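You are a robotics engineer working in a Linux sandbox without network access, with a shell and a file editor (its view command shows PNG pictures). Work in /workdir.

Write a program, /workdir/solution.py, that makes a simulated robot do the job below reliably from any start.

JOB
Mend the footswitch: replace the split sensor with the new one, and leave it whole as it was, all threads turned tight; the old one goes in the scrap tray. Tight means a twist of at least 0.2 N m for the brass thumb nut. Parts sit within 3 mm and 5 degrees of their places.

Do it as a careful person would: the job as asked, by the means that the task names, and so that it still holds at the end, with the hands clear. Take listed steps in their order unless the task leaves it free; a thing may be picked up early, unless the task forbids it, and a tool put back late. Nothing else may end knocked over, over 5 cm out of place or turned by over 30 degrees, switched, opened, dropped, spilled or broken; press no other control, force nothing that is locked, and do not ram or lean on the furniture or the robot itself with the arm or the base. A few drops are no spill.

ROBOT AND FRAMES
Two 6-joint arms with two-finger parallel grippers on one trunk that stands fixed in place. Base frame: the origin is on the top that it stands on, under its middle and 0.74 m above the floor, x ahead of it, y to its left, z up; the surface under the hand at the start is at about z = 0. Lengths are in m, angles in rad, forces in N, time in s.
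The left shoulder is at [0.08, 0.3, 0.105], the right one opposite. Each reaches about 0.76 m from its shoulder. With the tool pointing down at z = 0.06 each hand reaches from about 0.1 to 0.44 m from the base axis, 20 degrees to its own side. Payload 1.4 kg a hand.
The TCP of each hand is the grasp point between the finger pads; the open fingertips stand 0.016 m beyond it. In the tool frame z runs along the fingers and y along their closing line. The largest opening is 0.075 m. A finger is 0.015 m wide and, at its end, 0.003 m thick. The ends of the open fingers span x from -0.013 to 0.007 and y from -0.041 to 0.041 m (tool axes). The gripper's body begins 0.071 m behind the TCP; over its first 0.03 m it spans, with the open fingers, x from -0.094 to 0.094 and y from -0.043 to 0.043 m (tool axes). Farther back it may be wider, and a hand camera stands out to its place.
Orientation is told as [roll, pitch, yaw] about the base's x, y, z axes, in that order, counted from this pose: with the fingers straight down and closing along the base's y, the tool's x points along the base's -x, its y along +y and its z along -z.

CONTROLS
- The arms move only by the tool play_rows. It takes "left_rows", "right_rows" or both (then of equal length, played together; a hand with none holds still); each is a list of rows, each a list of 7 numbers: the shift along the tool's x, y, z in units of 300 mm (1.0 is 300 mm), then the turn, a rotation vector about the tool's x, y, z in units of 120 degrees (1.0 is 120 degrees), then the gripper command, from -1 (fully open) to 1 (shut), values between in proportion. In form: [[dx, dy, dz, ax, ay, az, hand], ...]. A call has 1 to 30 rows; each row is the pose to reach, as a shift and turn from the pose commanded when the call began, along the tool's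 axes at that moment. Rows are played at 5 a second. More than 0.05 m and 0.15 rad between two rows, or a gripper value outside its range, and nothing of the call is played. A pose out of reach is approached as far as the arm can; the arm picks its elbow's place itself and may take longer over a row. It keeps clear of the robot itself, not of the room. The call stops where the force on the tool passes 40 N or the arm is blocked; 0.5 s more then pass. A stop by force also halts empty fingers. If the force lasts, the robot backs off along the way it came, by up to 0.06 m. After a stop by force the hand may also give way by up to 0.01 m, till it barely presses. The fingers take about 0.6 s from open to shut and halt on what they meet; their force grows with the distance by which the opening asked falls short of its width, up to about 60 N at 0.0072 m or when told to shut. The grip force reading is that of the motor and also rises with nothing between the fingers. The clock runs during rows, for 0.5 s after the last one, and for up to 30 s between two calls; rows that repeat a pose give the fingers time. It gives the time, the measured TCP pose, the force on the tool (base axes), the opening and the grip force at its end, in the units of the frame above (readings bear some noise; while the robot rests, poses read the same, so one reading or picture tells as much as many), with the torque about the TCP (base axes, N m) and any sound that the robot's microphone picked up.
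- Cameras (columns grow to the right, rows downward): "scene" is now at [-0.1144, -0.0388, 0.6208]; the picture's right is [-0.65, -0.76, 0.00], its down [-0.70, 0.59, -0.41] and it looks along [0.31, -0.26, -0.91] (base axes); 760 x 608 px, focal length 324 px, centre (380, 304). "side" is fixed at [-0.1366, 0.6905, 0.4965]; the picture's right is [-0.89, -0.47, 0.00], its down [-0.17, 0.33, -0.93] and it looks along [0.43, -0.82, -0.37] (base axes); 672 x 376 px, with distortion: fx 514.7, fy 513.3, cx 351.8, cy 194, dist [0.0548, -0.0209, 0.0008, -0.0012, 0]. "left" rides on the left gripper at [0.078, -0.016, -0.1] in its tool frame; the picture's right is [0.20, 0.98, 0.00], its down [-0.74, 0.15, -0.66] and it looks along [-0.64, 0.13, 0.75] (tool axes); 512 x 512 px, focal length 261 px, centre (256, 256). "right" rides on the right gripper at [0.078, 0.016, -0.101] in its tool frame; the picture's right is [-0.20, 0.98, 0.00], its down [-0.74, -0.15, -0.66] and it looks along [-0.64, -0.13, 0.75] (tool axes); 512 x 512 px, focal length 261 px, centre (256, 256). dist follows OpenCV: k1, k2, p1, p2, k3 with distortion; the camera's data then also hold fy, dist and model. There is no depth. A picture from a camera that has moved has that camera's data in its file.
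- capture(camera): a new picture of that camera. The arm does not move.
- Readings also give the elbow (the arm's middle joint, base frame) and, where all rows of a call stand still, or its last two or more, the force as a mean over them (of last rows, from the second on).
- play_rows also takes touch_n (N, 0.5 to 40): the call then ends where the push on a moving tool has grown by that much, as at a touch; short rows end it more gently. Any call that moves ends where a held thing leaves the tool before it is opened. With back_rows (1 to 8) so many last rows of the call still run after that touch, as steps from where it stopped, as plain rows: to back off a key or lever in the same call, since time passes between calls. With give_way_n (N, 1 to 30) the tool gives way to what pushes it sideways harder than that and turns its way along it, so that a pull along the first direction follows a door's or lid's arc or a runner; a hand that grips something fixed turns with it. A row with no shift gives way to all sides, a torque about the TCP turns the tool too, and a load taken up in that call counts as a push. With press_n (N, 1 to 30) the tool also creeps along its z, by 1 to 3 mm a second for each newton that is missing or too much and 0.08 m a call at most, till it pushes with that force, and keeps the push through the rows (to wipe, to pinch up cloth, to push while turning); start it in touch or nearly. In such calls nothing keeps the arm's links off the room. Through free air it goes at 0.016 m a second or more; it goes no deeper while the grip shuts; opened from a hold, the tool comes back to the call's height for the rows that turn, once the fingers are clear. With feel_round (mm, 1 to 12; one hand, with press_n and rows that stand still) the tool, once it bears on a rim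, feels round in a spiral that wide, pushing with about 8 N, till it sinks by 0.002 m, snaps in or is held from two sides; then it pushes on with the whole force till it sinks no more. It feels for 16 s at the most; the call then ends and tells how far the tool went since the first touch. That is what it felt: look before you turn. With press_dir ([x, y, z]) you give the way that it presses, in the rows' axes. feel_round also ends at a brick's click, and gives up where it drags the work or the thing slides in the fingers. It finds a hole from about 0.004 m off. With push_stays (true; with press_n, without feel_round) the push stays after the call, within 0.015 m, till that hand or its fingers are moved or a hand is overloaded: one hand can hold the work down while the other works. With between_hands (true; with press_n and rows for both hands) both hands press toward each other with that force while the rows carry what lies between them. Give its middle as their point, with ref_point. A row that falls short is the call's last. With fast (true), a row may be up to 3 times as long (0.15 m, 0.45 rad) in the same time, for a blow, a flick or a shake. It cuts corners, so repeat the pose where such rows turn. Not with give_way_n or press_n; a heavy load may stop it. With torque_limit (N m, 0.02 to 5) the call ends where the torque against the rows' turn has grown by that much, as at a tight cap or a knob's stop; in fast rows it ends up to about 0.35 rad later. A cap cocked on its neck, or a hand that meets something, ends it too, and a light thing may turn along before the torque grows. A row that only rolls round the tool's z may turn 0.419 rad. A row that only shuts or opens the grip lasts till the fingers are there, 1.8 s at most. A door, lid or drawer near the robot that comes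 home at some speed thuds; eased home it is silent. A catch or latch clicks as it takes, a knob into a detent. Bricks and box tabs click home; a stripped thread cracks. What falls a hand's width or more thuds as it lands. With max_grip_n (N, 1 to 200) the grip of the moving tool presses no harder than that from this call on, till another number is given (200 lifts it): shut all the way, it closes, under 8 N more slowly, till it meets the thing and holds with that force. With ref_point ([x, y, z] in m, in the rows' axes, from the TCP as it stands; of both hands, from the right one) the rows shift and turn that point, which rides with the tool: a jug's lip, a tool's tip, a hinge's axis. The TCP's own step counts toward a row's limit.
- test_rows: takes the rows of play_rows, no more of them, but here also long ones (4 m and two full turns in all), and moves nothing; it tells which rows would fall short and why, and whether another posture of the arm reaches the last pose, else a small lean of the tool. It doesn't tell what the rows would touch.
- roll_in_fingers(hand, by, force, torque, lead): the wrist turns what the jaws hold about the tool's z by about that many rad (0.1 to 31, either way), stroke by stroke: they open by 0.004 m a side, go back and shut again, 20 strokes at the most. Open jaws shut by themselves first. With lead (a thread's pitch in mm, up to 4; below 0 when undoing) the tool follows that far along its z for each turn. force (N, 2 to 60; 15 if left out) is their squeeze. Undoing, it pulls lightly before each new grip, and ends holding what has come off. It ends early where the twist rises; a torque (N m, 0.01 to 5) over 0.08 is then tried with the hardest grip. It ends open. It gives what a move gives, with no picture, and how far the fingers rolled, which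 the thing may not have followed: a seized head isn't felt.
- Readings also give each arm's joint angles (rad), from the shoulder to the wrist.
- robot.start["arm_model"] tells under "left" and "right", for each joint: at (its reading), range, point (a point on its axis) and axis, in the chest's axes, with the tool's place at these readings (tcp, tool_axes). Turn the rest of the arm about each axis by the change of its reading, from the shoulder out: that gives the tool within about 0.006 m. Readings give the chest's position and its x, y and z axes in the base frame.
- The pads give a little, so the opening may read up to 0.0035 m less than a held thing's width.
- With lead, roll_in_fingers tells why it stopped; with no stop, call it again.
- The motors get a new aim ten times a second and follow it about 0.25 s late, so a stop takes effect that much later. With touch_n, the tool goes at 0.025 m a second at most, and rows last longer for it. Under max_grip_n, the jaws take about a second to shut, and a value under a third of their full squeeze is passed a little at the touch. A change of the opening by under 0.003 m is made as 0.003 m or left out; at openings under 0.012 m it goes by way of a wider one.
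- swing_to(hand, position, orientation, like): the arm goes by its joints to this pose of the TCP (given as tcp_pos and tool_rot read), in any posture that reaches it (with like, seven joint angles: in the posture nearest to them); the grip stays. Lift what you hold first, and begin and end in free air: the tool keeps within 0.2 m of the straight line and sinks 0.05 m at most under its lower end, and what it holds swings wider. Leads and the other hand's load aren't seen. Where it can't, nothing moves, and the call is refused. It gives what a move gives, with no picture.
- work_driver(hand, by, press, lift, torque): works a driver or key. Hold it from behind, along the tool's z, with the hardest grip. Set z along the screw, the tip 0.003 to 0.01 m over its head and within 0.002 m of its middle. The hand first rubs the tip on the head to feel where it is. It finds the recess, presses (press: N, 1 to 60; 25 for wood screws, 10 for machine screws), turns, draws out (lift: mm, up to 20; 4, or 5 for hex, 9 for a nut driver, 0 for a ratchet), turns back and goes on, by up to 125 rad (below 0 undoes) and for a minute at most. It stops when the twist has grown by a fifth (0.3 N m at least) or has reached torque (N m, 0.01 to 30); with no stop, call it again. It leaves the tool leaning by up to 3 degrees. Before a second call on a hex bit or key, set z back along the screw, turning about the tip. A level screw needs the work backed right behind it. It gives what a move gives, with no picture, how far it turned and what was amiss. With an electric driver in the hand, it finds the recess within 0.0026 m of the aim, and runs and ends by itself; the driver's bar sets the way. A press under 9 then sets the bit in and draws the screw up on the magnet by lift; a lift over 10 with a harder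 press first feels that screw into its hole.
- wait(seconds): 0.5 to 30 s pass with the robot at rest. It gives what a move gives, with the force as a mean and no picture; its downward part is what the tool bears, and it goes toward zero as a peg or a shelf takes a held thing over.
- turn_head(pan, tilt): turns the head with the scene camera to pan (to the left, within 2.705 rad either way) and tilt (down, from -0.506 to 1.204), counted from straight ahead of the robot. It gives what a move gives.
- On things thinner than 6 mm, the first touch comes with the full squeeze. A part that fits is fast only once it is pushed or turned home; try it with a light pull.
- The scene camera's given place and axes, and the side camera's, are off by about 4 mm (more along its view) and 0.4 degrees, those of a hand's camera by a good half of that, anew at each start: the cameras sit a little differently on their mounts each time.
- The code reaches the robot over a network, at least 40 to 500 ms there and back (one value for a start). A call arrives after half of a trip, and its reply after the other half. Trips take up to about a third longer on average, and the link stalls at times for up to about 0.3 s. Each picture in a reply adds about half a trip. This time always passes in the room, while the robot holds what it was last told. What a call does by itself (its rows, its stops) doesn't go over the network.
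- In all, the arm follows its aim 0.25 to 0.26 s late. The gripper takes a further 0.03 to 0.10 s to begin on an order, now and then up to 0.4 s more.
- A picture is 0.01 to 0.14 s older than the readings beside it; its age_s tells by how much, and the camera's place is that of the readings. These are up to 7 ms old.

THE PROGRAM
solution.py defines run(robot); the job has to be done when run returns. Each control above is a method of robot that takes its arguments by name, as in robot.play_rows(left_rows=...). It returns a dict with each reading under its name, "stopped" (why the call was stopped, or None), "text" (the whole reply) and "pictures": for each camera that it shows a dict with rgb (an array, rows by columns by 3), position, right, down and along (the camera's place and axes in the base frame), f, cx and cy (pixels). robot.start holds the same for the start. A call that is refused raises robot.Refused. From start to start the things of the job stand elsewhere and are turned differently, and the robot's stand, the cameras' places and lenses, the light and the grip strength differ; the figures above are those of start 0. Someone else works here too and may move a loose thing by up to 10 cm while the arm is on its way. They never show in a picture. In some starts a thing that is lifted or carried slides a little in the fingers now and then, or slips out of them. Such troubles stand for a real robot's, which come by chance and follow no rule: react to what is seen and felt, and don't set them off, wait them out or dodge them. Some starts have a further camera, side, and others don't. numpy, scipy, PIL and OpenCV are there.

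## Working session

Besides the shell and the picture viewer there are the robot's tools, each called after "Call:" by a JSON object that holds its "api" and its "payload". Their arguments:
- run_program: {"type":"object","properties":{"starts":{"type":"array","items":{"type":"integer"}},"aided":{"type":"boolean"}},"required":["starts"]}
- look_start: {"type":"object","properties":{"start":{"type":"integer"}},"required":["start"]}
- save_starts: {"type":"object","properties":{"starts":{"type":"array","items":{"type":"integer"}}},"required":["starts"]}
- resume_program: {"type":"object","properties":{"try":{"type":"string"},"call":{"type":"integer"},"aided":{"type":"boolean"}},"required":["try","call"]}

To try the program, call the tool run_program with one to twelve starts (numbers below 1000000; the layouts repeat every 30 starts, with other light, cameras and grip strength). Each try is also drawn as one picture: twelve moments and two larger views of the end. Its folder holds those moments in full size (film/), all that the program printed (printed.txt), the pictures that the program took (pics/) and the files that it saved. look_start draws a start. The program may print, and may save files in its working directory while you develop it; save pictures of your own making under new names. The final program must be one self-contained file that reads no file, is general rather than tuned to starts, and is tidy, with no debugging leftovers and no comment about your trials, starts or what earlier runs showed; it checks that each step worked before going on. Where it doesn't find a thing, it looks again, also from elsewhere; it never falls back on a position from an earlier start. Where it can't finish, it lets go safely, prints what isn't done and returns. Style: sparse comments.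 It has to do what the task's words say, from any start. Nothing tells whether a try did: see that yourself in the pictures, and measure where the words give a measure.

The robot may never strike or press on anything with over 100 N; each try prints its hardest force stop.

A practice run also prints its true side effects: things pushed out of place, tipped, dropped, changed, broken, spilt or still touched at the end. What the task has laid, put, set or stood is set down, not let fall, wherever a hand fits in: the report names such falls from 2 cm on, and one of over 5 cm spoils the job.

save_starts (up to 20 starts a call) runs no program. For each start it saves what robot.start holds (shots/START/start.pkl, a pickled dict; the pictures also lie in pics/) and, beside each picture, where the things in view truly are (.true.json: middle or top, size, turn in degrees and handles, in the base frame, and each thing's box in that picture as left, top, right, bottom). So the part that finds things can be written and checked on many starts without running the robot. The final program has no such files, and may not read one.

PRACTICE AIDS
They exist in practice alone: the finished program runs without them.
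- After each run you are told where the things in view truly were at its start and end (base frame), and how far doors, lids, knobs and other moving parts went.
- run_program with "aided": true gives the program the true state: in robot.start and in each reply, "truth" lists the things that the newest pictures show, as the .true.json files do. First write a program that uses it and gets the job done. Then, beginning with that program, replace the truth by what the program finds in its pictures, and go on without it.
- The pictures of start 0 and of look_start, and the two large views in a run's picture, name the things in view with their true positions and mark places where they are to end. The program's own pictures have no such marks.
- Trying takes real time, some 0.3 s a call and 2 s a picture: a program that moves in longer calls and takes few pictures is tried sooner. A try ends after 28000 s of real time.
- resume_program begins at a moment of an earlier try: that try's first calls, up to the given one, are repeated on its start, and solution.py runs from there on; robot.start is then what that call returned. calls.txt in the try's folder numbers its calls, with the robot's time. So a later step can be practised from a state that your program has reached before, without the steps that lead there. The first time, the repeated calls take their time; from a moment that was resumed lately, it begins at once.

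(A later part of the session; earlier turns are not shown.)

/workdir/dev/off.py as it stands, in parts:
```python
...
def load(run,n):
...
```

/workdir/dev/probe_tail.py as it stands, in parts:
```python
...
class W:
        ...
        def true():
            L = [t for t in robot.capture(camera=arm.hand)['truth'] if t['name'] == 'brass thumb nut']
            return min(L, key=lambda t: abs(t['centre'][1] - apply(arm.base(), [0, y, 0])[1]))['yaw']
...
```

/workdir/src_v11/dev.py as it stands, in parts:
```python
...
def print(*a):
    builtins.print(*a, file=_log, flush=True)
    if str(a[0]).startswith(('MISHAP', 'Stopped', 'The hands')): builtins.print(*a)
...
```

View /workdir/runs/048_start228/film.png

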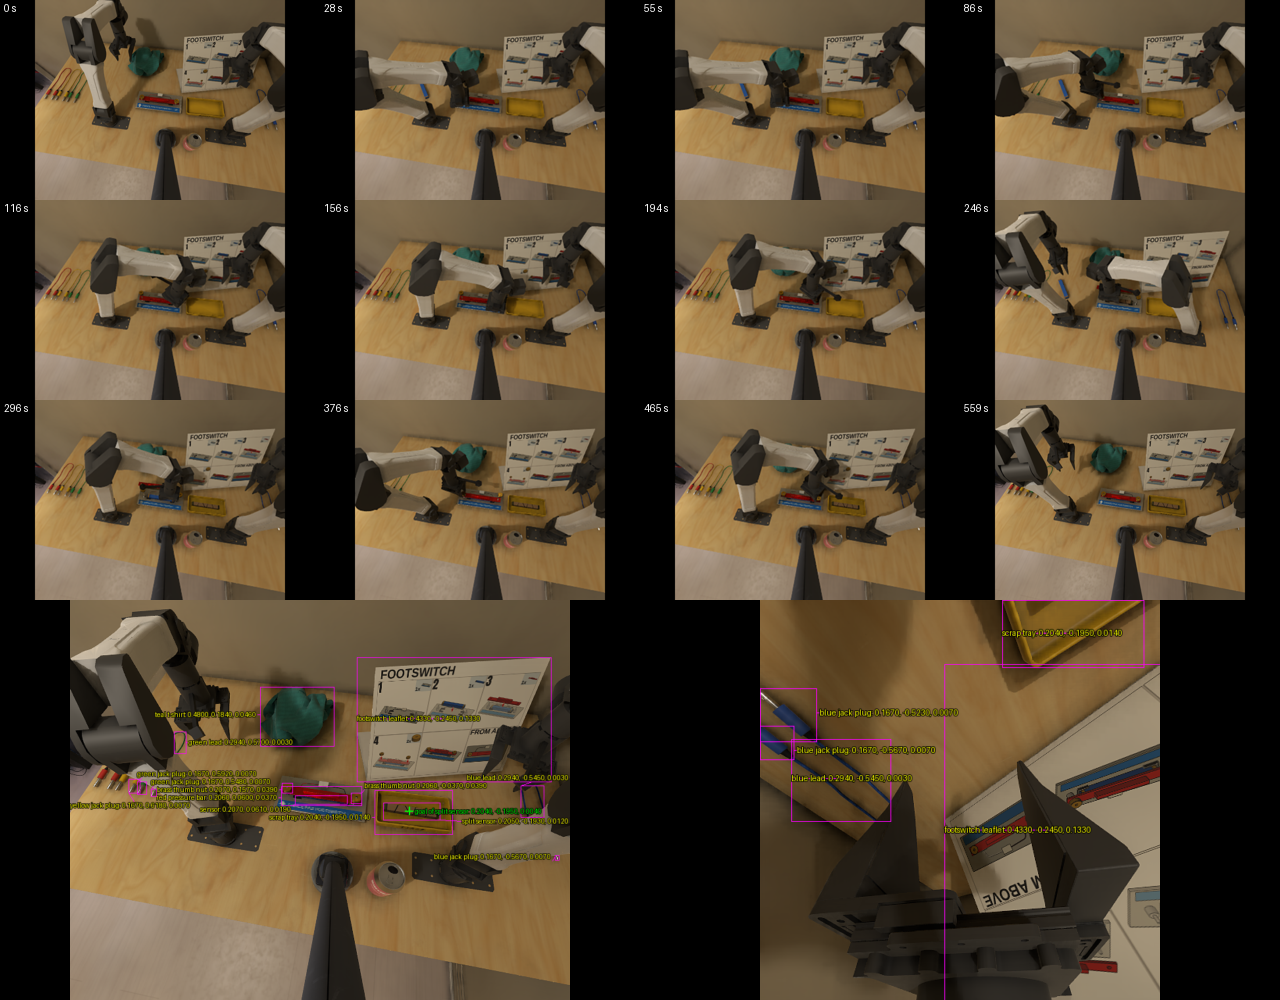

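```bash
cd /workdir && grep -n -i "symm\|either way\|half turn\|either end\|both ends" solution.py | head -20; ls; ls runs/048_start225 runs/048_start225/pics | head -80; cat notes* NOTES* 2>/dev/null | head -60
```

```text
687:        """How far the hand can be turned either way over the stud at y."""
__pycache__
build.sh
buildx.sh
crop.py
dev
final.sh
final_v1.py
kv.py
lg.sh
mont.py
pics
rect.py
runs
shots
solution.py
src
src_v1
src_v10
src_v11
src_v2
src_v3
src_v4
src_v5
src_v6
src_v7
src_v8
src_v9
start0
summ.py
runs/048_start225:
calls.txt
film
film.png
pics
printed.txt
solution.py

runs/048_start225/pics:
000_left.json
000_left.png
000_right.json
000_right.png
000_scene.json
000_scene.png
000_side.json
000_side.png
004_left.json
004_left.png
005_left.json
005_left.png
008_left.json
008_left.png
010_left.json
010_left.png
013_left.json
013_left.png
015_left.json
015_left.png
020_left.json
020_left.png
029_left.json
029_left.png
034_left.json
034_left.png
039_left.json
039_left.png
046_left.json
046_left.png
051_left.json
051_left.png
052_left.json
052_left.png
054_left.json
054_left.png
064_left.json
064_left.png
066_left.json
066_left.png
071_left.json
071_left.png
078_left.json
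078_left.png
083_left.json
083_left.png
088_left.json
088_left.png
094_left.json
094_left.png
099_left.json
099_left.png
101_left.json
101_left.png
103_left.json
103_left.png
111_left.json
111_left.png
113_left.json
113_left.png
116_left.json
116_left.png
120_left.json
120_left.png
127_left.json
127_left.png
129_left.json
129_left.png
132_left.json
132_left.png
135_left.json
```

```bash
cd /workdir && grep -n "^def \|^class \|    def " solution.py
```

```text
23:class Trouble(Exception):
27:class Mishap(Trouble):
33:def pose(turn=None, at=(0, 0, 0)):
41:def shift(x=0.0, y=0.0, z=0.0):
45:def rodrigues(vector):
49:def level(x, y, z, yaw=0.0):
53:def downward(x, y, z, yaw=0.0):
57:def twist(x):
61:def untwist(T):
65:def apply(T, points):
69:def heading(T):
74:def wrap(angle, period=2 * np.pi):
78:def aligned(T, other):
83:def lean(T):
87:def flattened(T, z):
91:def raised(T, z):
95:def apart(A, B):
99:def gap(solids, points):
107:def ramp(value, low, high):
111:def brown(r, g, b):
128:class Picture:
131:    def __init__(self, data):
148:    def project(self, T, points):
152:    def sample(self, image, u):
155:    def shows(self, u):
159:    def hull(self, T, points):
162:    def cover(self, T, points, margin=5):
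170:    def top_view(self, points, colour):
177:    def find_edges(self, T, edges, reach):
193:        def fall(image):
213:    def matches(self, T, edges):
219:class Edges:
226:    def __init__(self, corners, channel, contrast=5, side=0, step=0.003, closed=True, span=1, up=UP):
236:    def clearance(self, eye, solids, begin=0.0, end=0.7):
241:    def only(self, chosen):
247:def rectangle(x0, x1, y0, y1, z):
251:def circle(radius, z, count=40, x=0.0, y=0.0):
257:def silhouette(outline, height, channel, contrast=8, **options):
263:def box_outline(sizes, eye, channel, step):
274:def fit(picture, place, spread, stages, start=None):
288:        def miss(x):
301:def refine(picture, T, loose, stages):
308:def spot(picture, part, around, radius, yaws=None):
343:class Part:
351:    def __init__(self, name, size, patches, edges=(), rough=None, boxes=None, grasp=(0, 0, 0), width=0, squeeze=0,
364:    def stages(self, *reaches):
442:def fit_fallen(picture, part, T):
455:def gold_side(picture, T):
463:def red_within(picture, T):
471:def threaded(T):
477:def rocked(T, z, angle):
482:def finger_outline(width, side):
486:def finger_points(width):
494:class Arm:
500:    def __init__(self, robot, hand, things):
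520:    def fk(self, q, jacobian=False):
532:    def ik(self, T, q):
543:    def read(self, reply):
552:    def base(self, errors=None):
557:    def where(self, q=None, errors=None):
561:    def joints_for(self, T, margin=0.03):
573:    def play(self, path, widths=None, **options):
589:    def restart(self):
597:    def against_friction(self, path, insist=False):
606:    def move(self, T, opening=None, pace=0.03, insist=False):
632:    def travel(self, T, opening=None):
648:    def hover(self, T, opening=None):
657:    def rise(self, height=0.08):
662:    def outward(self, point):
666:    def bearing(self, x, y):
671:    def reaches(self, T):
680:    def rest_pose(self, radius=0.22):
686:    def yaw_range(self, y):
696:    def arc(self, y, z0, z1, yaw0, yaw1, rate=0.42):
706:    def way_back(self, y, z, yaw0, yaw1):
711:    def stroke(self, y, z0, z1, yaw0, yaw1, squeeze, back=True, rate=0.42):
721:    def twist(self):
724:    def pull(self):
727:    def grip(self, opening):
730:    def clench(self):
734:    def grips(self):
737:    def spans(self, part):
740:    def take(self, part, T):
751:    def see_load(self, picture, loose=(0.0005, 0.001, 0.0001, 0.001, 0.001, 0.002)):
764:    def let_go(self):
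771:    def snap(self):
783:    def calibrate_eye(self):
794:    def learn(self, picture, stages, T=np.eye(4), loose=(0,) * 6, moved=None):
808:        def place(x):
822:    def solids(self, but=None):
828:    def look(self):
835:        def sight(*reaches, moved=None):
857:class Job:
858:    def __init__(self, robot):
870:    def overview(self, target):
877:    def survey(self):
902:    def use(self, arm):
923:    def floor(self, x, y):
928:    def support(self, x, y, z):
933:    def in_tray(self, points):
937:    def spot(self, picture, part, around, radius):
958:    def height_on_stud(self, picture, nut, z):
962:    def headroom(self, part, line):
967:    def fit_sensor(self, picture, part, T):
992:    def tumbled(self, picture, part, T, upright=None, share=0):
1035:    def locate(self, arm, part, guess):
1076:    def search(self, part, arm):
1099:    def view_pose(self, arm, x, y, turn):
1105:    def facing(self, arm, part, T, along=0.0):
1125:    def askew(self, part, T):
1129:    def grasp(self, part, T, arms):
1134:        def crowded(option):
1141:    def aside(self, part, arms):
1158:    def approach(self, part, arm, T, along):
1191:    def pick(self, part, arm, again=False):
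1210:    def seize(self, arm, part, T):
1233:    def turning_place(self, arm, tools):
1249:    def roll_up(self, arm):
1268:    def lift(self, arm):
1282:    def put_down(self, arm, goal):
1294:    def lower(self, arm, goal):
1307:    def press(self, arm, goal, depth):
1322:    def insert(self, arm, goal, entry):
1343:    def recover(self):
1356:    def attempt(self, step, *args):
1369:    def nut_height(self, nut, picture=None):
1379:    def on_stud(self, nut):
1384:    def stand_up(self, arm):
1407:    def straddle(self, nut, yaw):
1415:    def take_off(self, nut):
1435:    def pull_off(self, nut, z, low, high):
1452:    def put_on(self, nut):
1477:    def tighten(self, nut, low, high):
1501:    def set_aside(self, part):
1505:    def find_tray(self, arm):
1510:    def place_in_tray(self, arm):
1518:    def over_tray(self, arm):
1539:    def scrap(self):
1555:    def scrapped(self):
1559:    def fit_part(self, part, height, entry):
1571:    def retire(self):
1577:    def release(self):
1590:def run(robot):
```

```bash
cd /workdir && sed -n 370,470p solution.py; sed -n 1105,1157p solution.py; sed -n 1555,1609p solution.py; ls runs/048_start225/pics | grep png | tr '\n' ' '
```

```text
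TRAY_FLOOR, CARRY, PITCH = 0.004, 0.048, 0.001
OPEN, CLEAR, HARD = 0.075, 0.038, 0.0185
UPRIGHT, ROCK, ROLL_BAR, ROLL_SIDE, ROLL_FLAT = 0.88, 0.68, 0.65, 0.85, 1.12
NUT_GRASP, THREAD_END, HEIGHT_DOUBT, TIGHT = 0.02, 0.038, 0.0015, 0.36

LABEL = rectangle(-0.0509, -0.025, -0.1199, 0.1199, 0.0115)
MOUNT = Part(
    "mount", (0.055, 0.13, 0.04),
    [("blue", (-0.038, 0, 0.0115), (0.013, 0.12)), ("red", (0, 0, 0.033), (0.013, 0.112))],
    edges=[Edges(LABEL, "blue", 6, step=(0.0015, 0.003, 1)),
           Edges(rectangle(-0.0549, 0.0549, -0.1299, 0.1299, PLATE_TOP), "bluish", 3, side=-1),
           Edges(rectangle(0.0322, 0.0498, -0.0139, 0.0139, 0.0201), "light", 5, step=(0.0012, 0.002, 1))],
    turn=2 * np.pi)
BARE_MOUNT = Part("mount", MOUNT.size, MOUNT.patches[:1])
LABEL_PATCH = Edges(LABEL, "patch", 10)

NUT_TOP = [Edges(circle(0.00335, 0.014, 16), "dark", 2), Edges(circle(0.0125, 0.014), "dark", 3, side=1)]
NUTS = [Part(
    name, (0.0132, 0.0132, 0.014), [("yellow", (0, 0, 0.009), (0.0132,))],
    edges=NUT_TOP + silhouette(circle(0.013, 0.0016), 0.0124, "any", 6),
    rough=NUT_TOP + silhouette(circle(0.013, 0.0016), 0.0124, "yellowish", 3),
    grasp=(0, 0, NUT_GRASP), width=0.0264, squeeze=0.0232, turn=0) for name in ("left nut", "right nut")]
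STUDS_OF = dict(zip(NUTS, STUDS))

# A nut that lies on its head shows its domed underside.
FLIP = pose(np.diag([1, -1, -1]), (0, 0, 0.014))
DOME = [Edges(circle(0.0036, 0.014, 16), "dark", 2), Edges(circle(0.0134, 0.0107), "light", 2, side=1)]
UPTURNED = Part("nut", NUTS[0].size, NUTS[0].patches, edges=DOME + silhouette(circle(0.0134, 0.001), 0.0097, "any", 6),
                rough=DOME + silhouette(circle(0.0134, 0.001), 0.0097, "yellowish", 3))

BAR = Part(
    "bar", (0.013, 0.112, 0.019), [("red", (0, 0, 0.005), (0.013, 0.112))],
    edges=silhouette(rectangle(-0.0129, 0.0129, -0.1119, 0.1119, 0), 0.005, "reddish")
    + [edges for y in STUDS for edges in silhouette(circle(0.0039, 0, 20, y=y)[::-1], 0.005, "reddish", 5)],
    boxes=[(0.013, 0.112, 0.005), (0.006, 0.05, 0.019)], grasp=(0, 0.028, 0.0255), width=0.012, squeeze=0.005)

NEW = Part(
    "new sensor", (0.01, 0.075, 0.016), [("blue", (0, 0, 0.012), (0.01, 0.0665))],
    edges=[edges for s in (1, -1) for edges in (
        Edges([(0.01 * s, -0.064 * s, 0.016), (0.01 * s, 0.064 * s, 0.016)], "bluish", 8, side=-1, closed=False),
        Edges([(0.009 * s, 0.0665 * s, 0.016), (-0.009 * s, 0.0665 * s, 0.016)], "blue", 6,
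              step=0.001, closed=False, span=2))],
    grasp=(0, 0, 0.0195), width=0.02, squeeze=0.015)

OLD = Part(
    "split sensor", (0.01, 0.075, 0.016), [("green", (0, y, 0.015), (0.01, 0.0035)) for y in (0.07, -0.07)],
    edges=[Edges(rectangle(-0.01, 0.01, y - 0.0035, y + 0.0035, 0.016), "greenish", 3, step=0.001)
           for y in (0.07, -0.07)],
    grasp=(0, 0, 0.0195), width=0.02, squeeze=0.015)

OLD_BODY = Part("split sensor", OLD.size, [("brown", (0, 0, 0.014), (0.011, 0.066))])

TRAY = Part("tray", (0.05, 0.1, 0.028), [("yellow", (0, 0, 0.024), (0.05, 0.1))])
TRAY_WALLS = [wall for s in (1, -1)
              for wall in ((shift(0.05 * s), (0.001, 0.1, 0.028)), (shift(0, 0.1 * s), (0.05, 0.001, 0.028)))]

CRADLE = (shift(), (0.0145, 0.105, CRADLE_TOP))
# The mount's plate, junction box and studs.
FIXTURES = [(shift(), (0.055, 0.13, 0.0115)), (shift(0.041), (0.009, 0.014, 0.02)),
            *[(shift(0, y), (0.003, 0.003, STUD_TOP)) for y in STUDS]]
# Farther out than the strip before the mount, other things may stand.
BEYOND = [(shift(0.46), (0.3, 0.6, 0.1)), (shift(0.4, -0.3), (0.3, 0.31, 0.1))]

FINGER = np.array([(-0.0571, 0.0028, -0.04), (-0.0095, 0, 0.0139), (0.0047, 0, 0.0157),
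                   (0.0047, 0.003, 0.0157), (0.0045, 0.0079, -0.0109), (0.0046, 0.0184, -0.036)])
JAWS = [(x, y, 0.014) for x in (-0.014, -0.007, 0, 0.007) for y in np.linspace(-0.024, 0.024, 13)]
HAND = [(x, y * (0.06 if x < 0.015 else 0.04), -0.068)
        for x in np.linspace(-0.09, 0.094, 24) for y in np.linspace(-1, 1, 13)]
HAND += itertools.product((-0.04, 0.04), (-0.04, 0.04), (-0.12, -0.16, -0.2))
HAND_BODY = [(x, y, z) for x in (-0.085, 0.012) for y in (-0.06, 0.06) for z in (-0.066, -0.1)]


def fit_fallen(picture, part, T):
    """A part's pose, fitted from a guess T at how it has fallen, and a score for the fit."""
    if part.round:
        model, turn = (part, np.eye(4)) if apply(inv(T), picture.pose[:3, 3])[2] > 0.007 else (UPTURNED, FLIP)
        T, share = refine(picture, T @ turn, (0.004, 0.004, 0.004, 0.25, 0.25, 0.03), model.stages(12, 8, 5, 3, 2, 2))
        return T @ turn, share
    channel, step = ("reddish", 0.003) if part is BAR else ("any", (0.001, 0.004, 0.001))
    for reaches in ((12, 8, 5, 3), (3, 2, 2)):
        edges = box_outline(part.boxes, apply(inv(T), picture.pose[:3, 3]), channel, step)
        T, share = refine(picture, T, (0.003, 0.005, 0.004, 0.05, 0.2, 0.03), [(edges, reach) for reach in reaches])
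    return T, red_within(picture, T) * (share > 0.3 and T[2, 2] > -0.62) if part is BAR else share


def gold_side(picture, T):
    """Where the new sensor at T shows its gold bands: up, up and to one side, or down if not at all."""
    bands = [[(x, end * y, 0.016) for y in np.arange(0.064, 0.078, 0.002) for end in (1, -1)]
             for x in (0.0055, -0.0055)]
    right, left = picture.top_view(apply(T, bands), "yellow")[0].sum(1) > 1
    return T[:3, 0] * (int(right) - int(left)) + UP * (1 if right or left else -1)


def red_within(picture, T):
    """By how many pixels red outweighs other colours within the outline of the bar at T."""
    inside = np.zeros_like(picture.hidden)
    for box in BAR.boxes:
        cv2.fillPoly(inside, [picture.hull(inv(picture.pose) @ T, CORNERS * box)], 1)
    return (COLOURS["red"](*(plane[inside > picture.hidden] + 5 for plane in picture.planes)) - 0.5).sum()


    def facing(self, arm, part, T, along=0.0):
        """Of the like poses of a part, the one in which the arm holds it best, or None.

        along is how far from its usual place the part is to be gripped.
        """
        hold = inv(arm.held) if arm.load is part else shift(0, along) @ part.hold
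        best, least = None, np.inf
        for turn in np.arange(0, 6.28, np.pi / 12 if part.round else np.pi):
            like = T @ level(0, 0, 0, turn)
            if arm.reaches(like @ hold):
                cost = abs(arm.joints_for(like @ hold)[5] - (arm.q[5] if arm.load in NUTS else 0))
                cost += (9 if part is BAR else 0.5) * (turn > 0 and not part.round)
                if part.round:
                    fingers = apply(shift(z=0.003) @ like @ hold, finger_points(part.width + 0.012))
                    cost -= 1000 * min(gap([CRADLE, *FIXTURES, *arm.solids(but=part)], fingers).min(), 0.004)
                    cost += 60 * self.askew(part, like)
                if cost < least:
                    best, least = like, cost
        return best

    def askew(self, part, T):
        """How far the fingers' closing line at T is from a diameter of a nut."""
        return abs(self.axis[part] @ T[:3, 0]) if part.round else 0

    def grasp(self, part, T, arms):
        """The first arm that can take a part at T, if need be off its middle: arm, pose and offset, or None."""
        offsets = np.roll(part.offsets, -self.snags)
        options = [(arm, self.facing(arm, part, T, along), along) for along in offsets for arm in arms]

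        def crowded(option):
            arm, like, along = option
            jaws = apply(like @ shift(0, along) @ part.hold, JAWS)
            return not part.round and gap(FIXTURES[1:] + arm.solids(but=part), jaws).min() < 0.004

        return min((option for option in options if option[1] is not None), key=crowded, default=None)

    def aside(self, part, arms):
        """A free place for a part that these arms reach."""
        places = [level(0, y, 0, np.pi / 2) for y in (0.19, 0.24, 0.29, -0.17)]
        if part.round:
            places = [shift(0.037, 1.14 * side * STUDS_OF[part], PLATE_TOP) for side in (1, -1)] + places
        else:
            places = [shift(0.085, y) for y in (0.04, -0.04, 0.1, 0.26)] + places
            places += [shift(0.085, -0.1), shift(-0.09, -0.03), shift(-0.09, 0.15)]
            places += [shift(0.135, y) for y in (0.1, -0.04)]
        for T in places:
            points = apply(T, part.line)
            gaps = [(abs(apply(inv(place), points)[:, :2]) - other.size[:2]).max(1).min()
                    for other, place in self.at.items() if other is not part and place is not None]
            if min(gaps) > part.size[0] + 0.008 and all(self.facing(arm, part, T) is not None for arm in arms):
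                return T
        raise Trouble("there is no free place for the %s" % part.name)

    def scrapped(self):
        ends = apply(self.at[OLD], OLD.ends)
        return self.in_tray(ends) and ends[:, 2].max() < 0.017

    def fit_part(self, part, height, entry):
        arm, goal = self.arm, shift(z=height)
        self.pick(part, arm)
        self.insert(arm, goal, entry)
        arm.rise(0.07)
        T = self.locate(arm, part, self.at[part])
        if T is not None:
            self.at[part] = T
        if (T is None or self.axis[part][2] < UPRIGHT
                or norm(abs(apply(T, part.ends)) - abs(apply(goal, part.ends)), axis=1).max() > 0.002):
            raise Mishap("the %s does not sit in its place" % part.name)

    def retire(self):
        self.recover()
        for arm in self.arms:
            if arm.woken:
                arm.travel(arm.rest_pose(), OPEN)

    def release(self):
        """Sets down what is held right where it is, and lifts the hands."""
        for arm in self.arms:
            with contextlib.suppress(Trouble, self.robot.Refused):
                if arm.load:
                    T = arm.where() @ arm.held
                    self.lower(arm, raised(T, self.floor(*T[:2, 3])))
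            with contextlib.suppress(Trouble, self.robot.Refused):
                arm.load = None
                arm.grip(max(CLEAR, arm.width))
                arm.rise(0.12)


def run(robot):
    job = Job(robot)
    steps = [("find the footswitch", Job.survey),
             *[("take off the " + nut.name, Job.take_off, nut) for nut in NUTS],
             ("take off the bar", Job.set_aside, BAR),
             ("scrap the split sensor", Job.scrap),
             ("fit the new sensor", Job.fit_part, NEW, SEAT, CRADLE_TOP),
             ("put back the bar", Job.fit_part, BAR, BAR_REST, STUD_TOP),
             *[("put back and tighten the " + nut.name, Job.put_on, nut) for nut in NUTS]]
    try:
        while steps:
            job.attempt(steps[0][1], job, *steps[0][2:])
            steps.pop(0)
    except Trouble as why:
        print("Stopped: %s. Not done: %s." % (why, "; ".join(step[0] for step in steps)))
    try:
        job.attempt(job.retire)
    except Trouble as why:
        job.release()
        print("The hands may not be clear: %s." % why)
000_left.png 000_right.png 000_scene.png 000_side.png 004_left.png 005_left.png 008_left.png 010_left.png 013_left.png 015_left.png 020_left.png 029_left.png 034_left.png 039_left.png 046_left.png 051_left.png 052_left.png 054_left.png 064_left.png 066_left.png 071_left.png 078_left.png 083_left.png 088_left.png 094_left.png 099_left.png 101_left.png 103_left.png 111_left.png 113_left.png 116_left.png 120_left.png 127_left.png 129_left.png 132_left.png 135_left.png 138_left.png 142_left.png 150_left.png 152_left.png 155_left.png 159_left.png 161_left.png 171_right.png 172_right.png 174_right.png 176_right.png 179_right.png 181_right.png 184_right.png 187_right.png 189_right.png 198_right.png 201_left.png 204_left.png 207_left.png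 210_left.png 212_left.png 215_left.png 217_left.png 219_left.png 221_left.png 223_left.png 226_left.png 229_left.png 231_left.png 234_left.png 238_left.png 241_left.png 243_left.png 245_left.png 247_left.png 249_left.png 251_left.png 254_left.png 258_left.png 260_left.png 263_left.png 266_left.png 268_left.png 270_left.png 272_left.png 277_left.png 279_left.png 284_left.png 289_left.png 306_left.png 325_left.png 327_left.png 329_left.png 332_left.png 335_left.png 338_left.png 340_left.png 342_left.png 344_left.png 346_left.png 348_left.png 353_left.png 355_left.png 359_left.png 364_left.png 381_left.png 397_left.png 408_left.png 
```

```bash
cd /workdir && python3 - <<'E'
from PIL import Image
d='runs/048_start225/pics/'
n=['201_left','204_left','207_left','231_left','234_left','238_left']
M=Image.new('RGB',(1536,1024))
for i,k in enumerate(n):
    M.paste(Image.open(d+k+'.png').convert('RGB'),((i%3)*512,(i//3)*512))
M.save('/tmp/sensor_ends.png')
E
ls start0/pics; python3 -c "
import json;d=json.load(open('start0/pics/000_scene.json'));print(list(d))"; ls shots | head -3; ls shots/$(ls shots|head -1)/pics; python3 - <<'E'
import json,glob
f=sorted(glob.glob('/workdir/shots/*/pics/*scene*.true.json'))[0]
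d=json.load(open(f))
for t in (d if isinstance(d,list) else d.get('things',d)):
    s=json.dumps(t)
    if 'sensor' in s: print(s[:600])
E
```

```text
000_left.json
000_left.png
000_right.json
000_right.png
000_scene.json
000_scene.png
000_side.json
000_side.png
['position', 'right', 'down', 'along', 'f', 'cx', 'cy', 'age_s']
0
1
10
000_left.json
000_left.png
000_left.true.json
000_right.json
000_right.png
000_right.true.json
000_scene.json
000_scene.png
000_scene.true.json
000_side.json
000_side.png
000_side.true.json
{"name": "sensor", "centre": [0.256, 0.031, 0.008], "size": [0.15, 0.02, 0.016], "yaw": 166.0, "tilt": 0, "foot_top_z": [0.0, 0.016], "box": [216, 287, 250, 355]}
{"name": "split sensor", "centre": [0.257, -0.29, 0.019], "size": [0.15, 0.02, 0.016], "yaw": -90.0, "tilt": 0, "foot_top_z": [0.011, 0.027], "box": [331, 217, 383, 254]}
{"name": "sensor mount", "centre": [0.257, -0.29, 0.022], "size": [0.26, 0.11, 0.043], "yaw": -90.0, "tilt": 0, "foot_top_z": [0.0, 0.043], "box": [295, 195, 389, 284]}
```

View /tmp/sensor_ends.png

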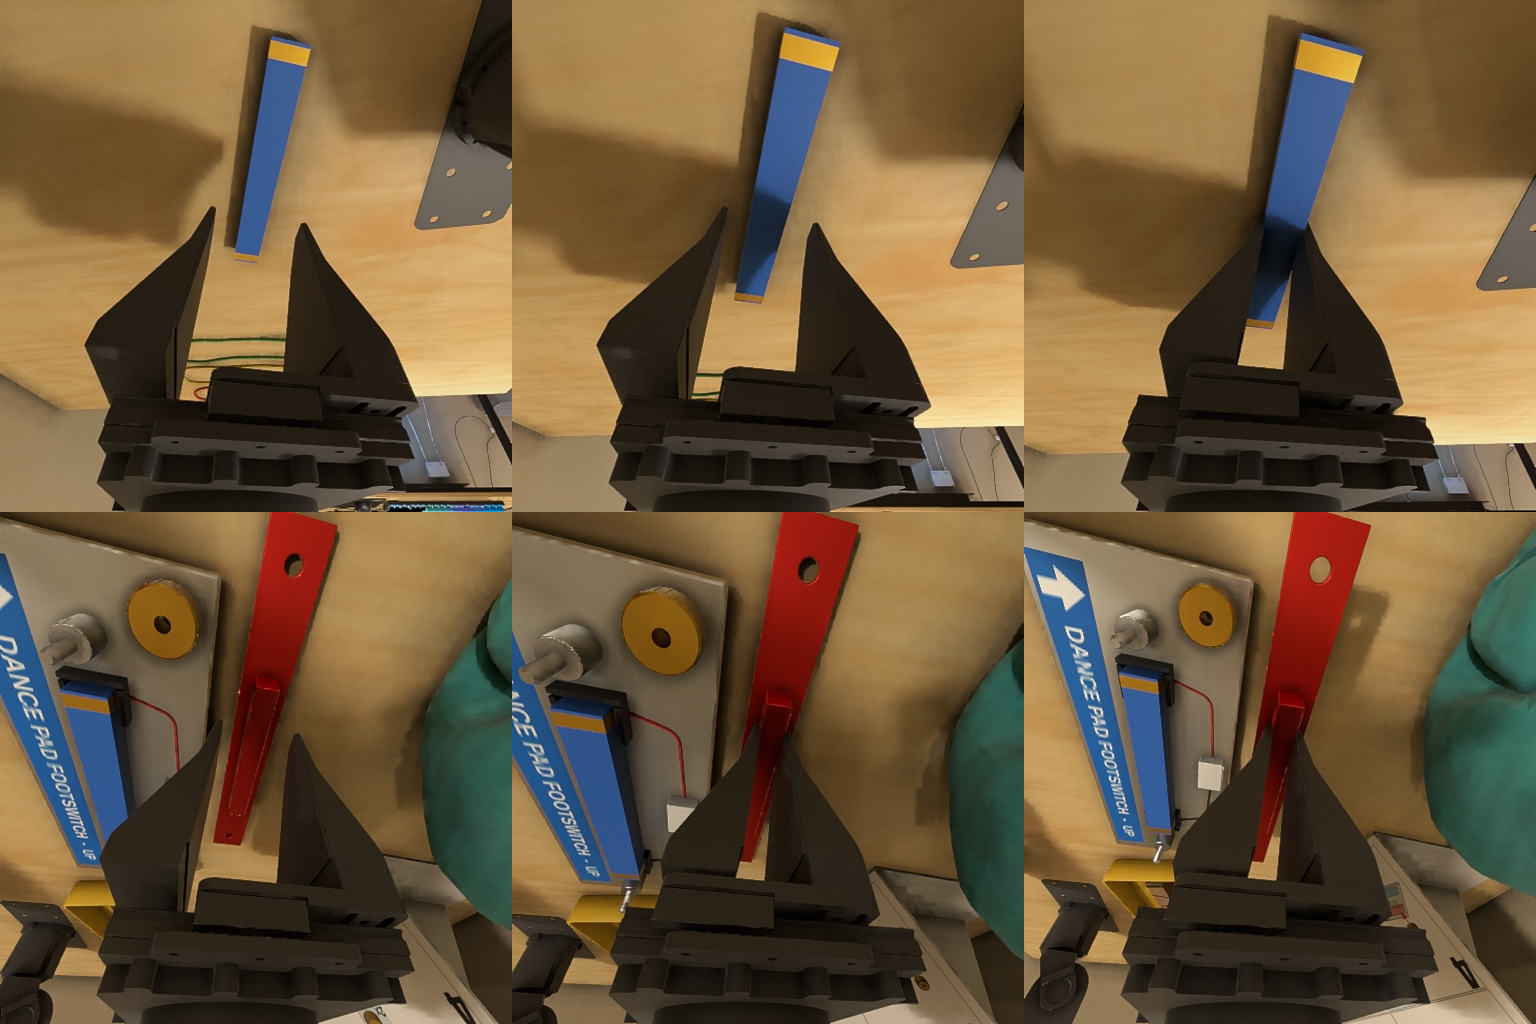

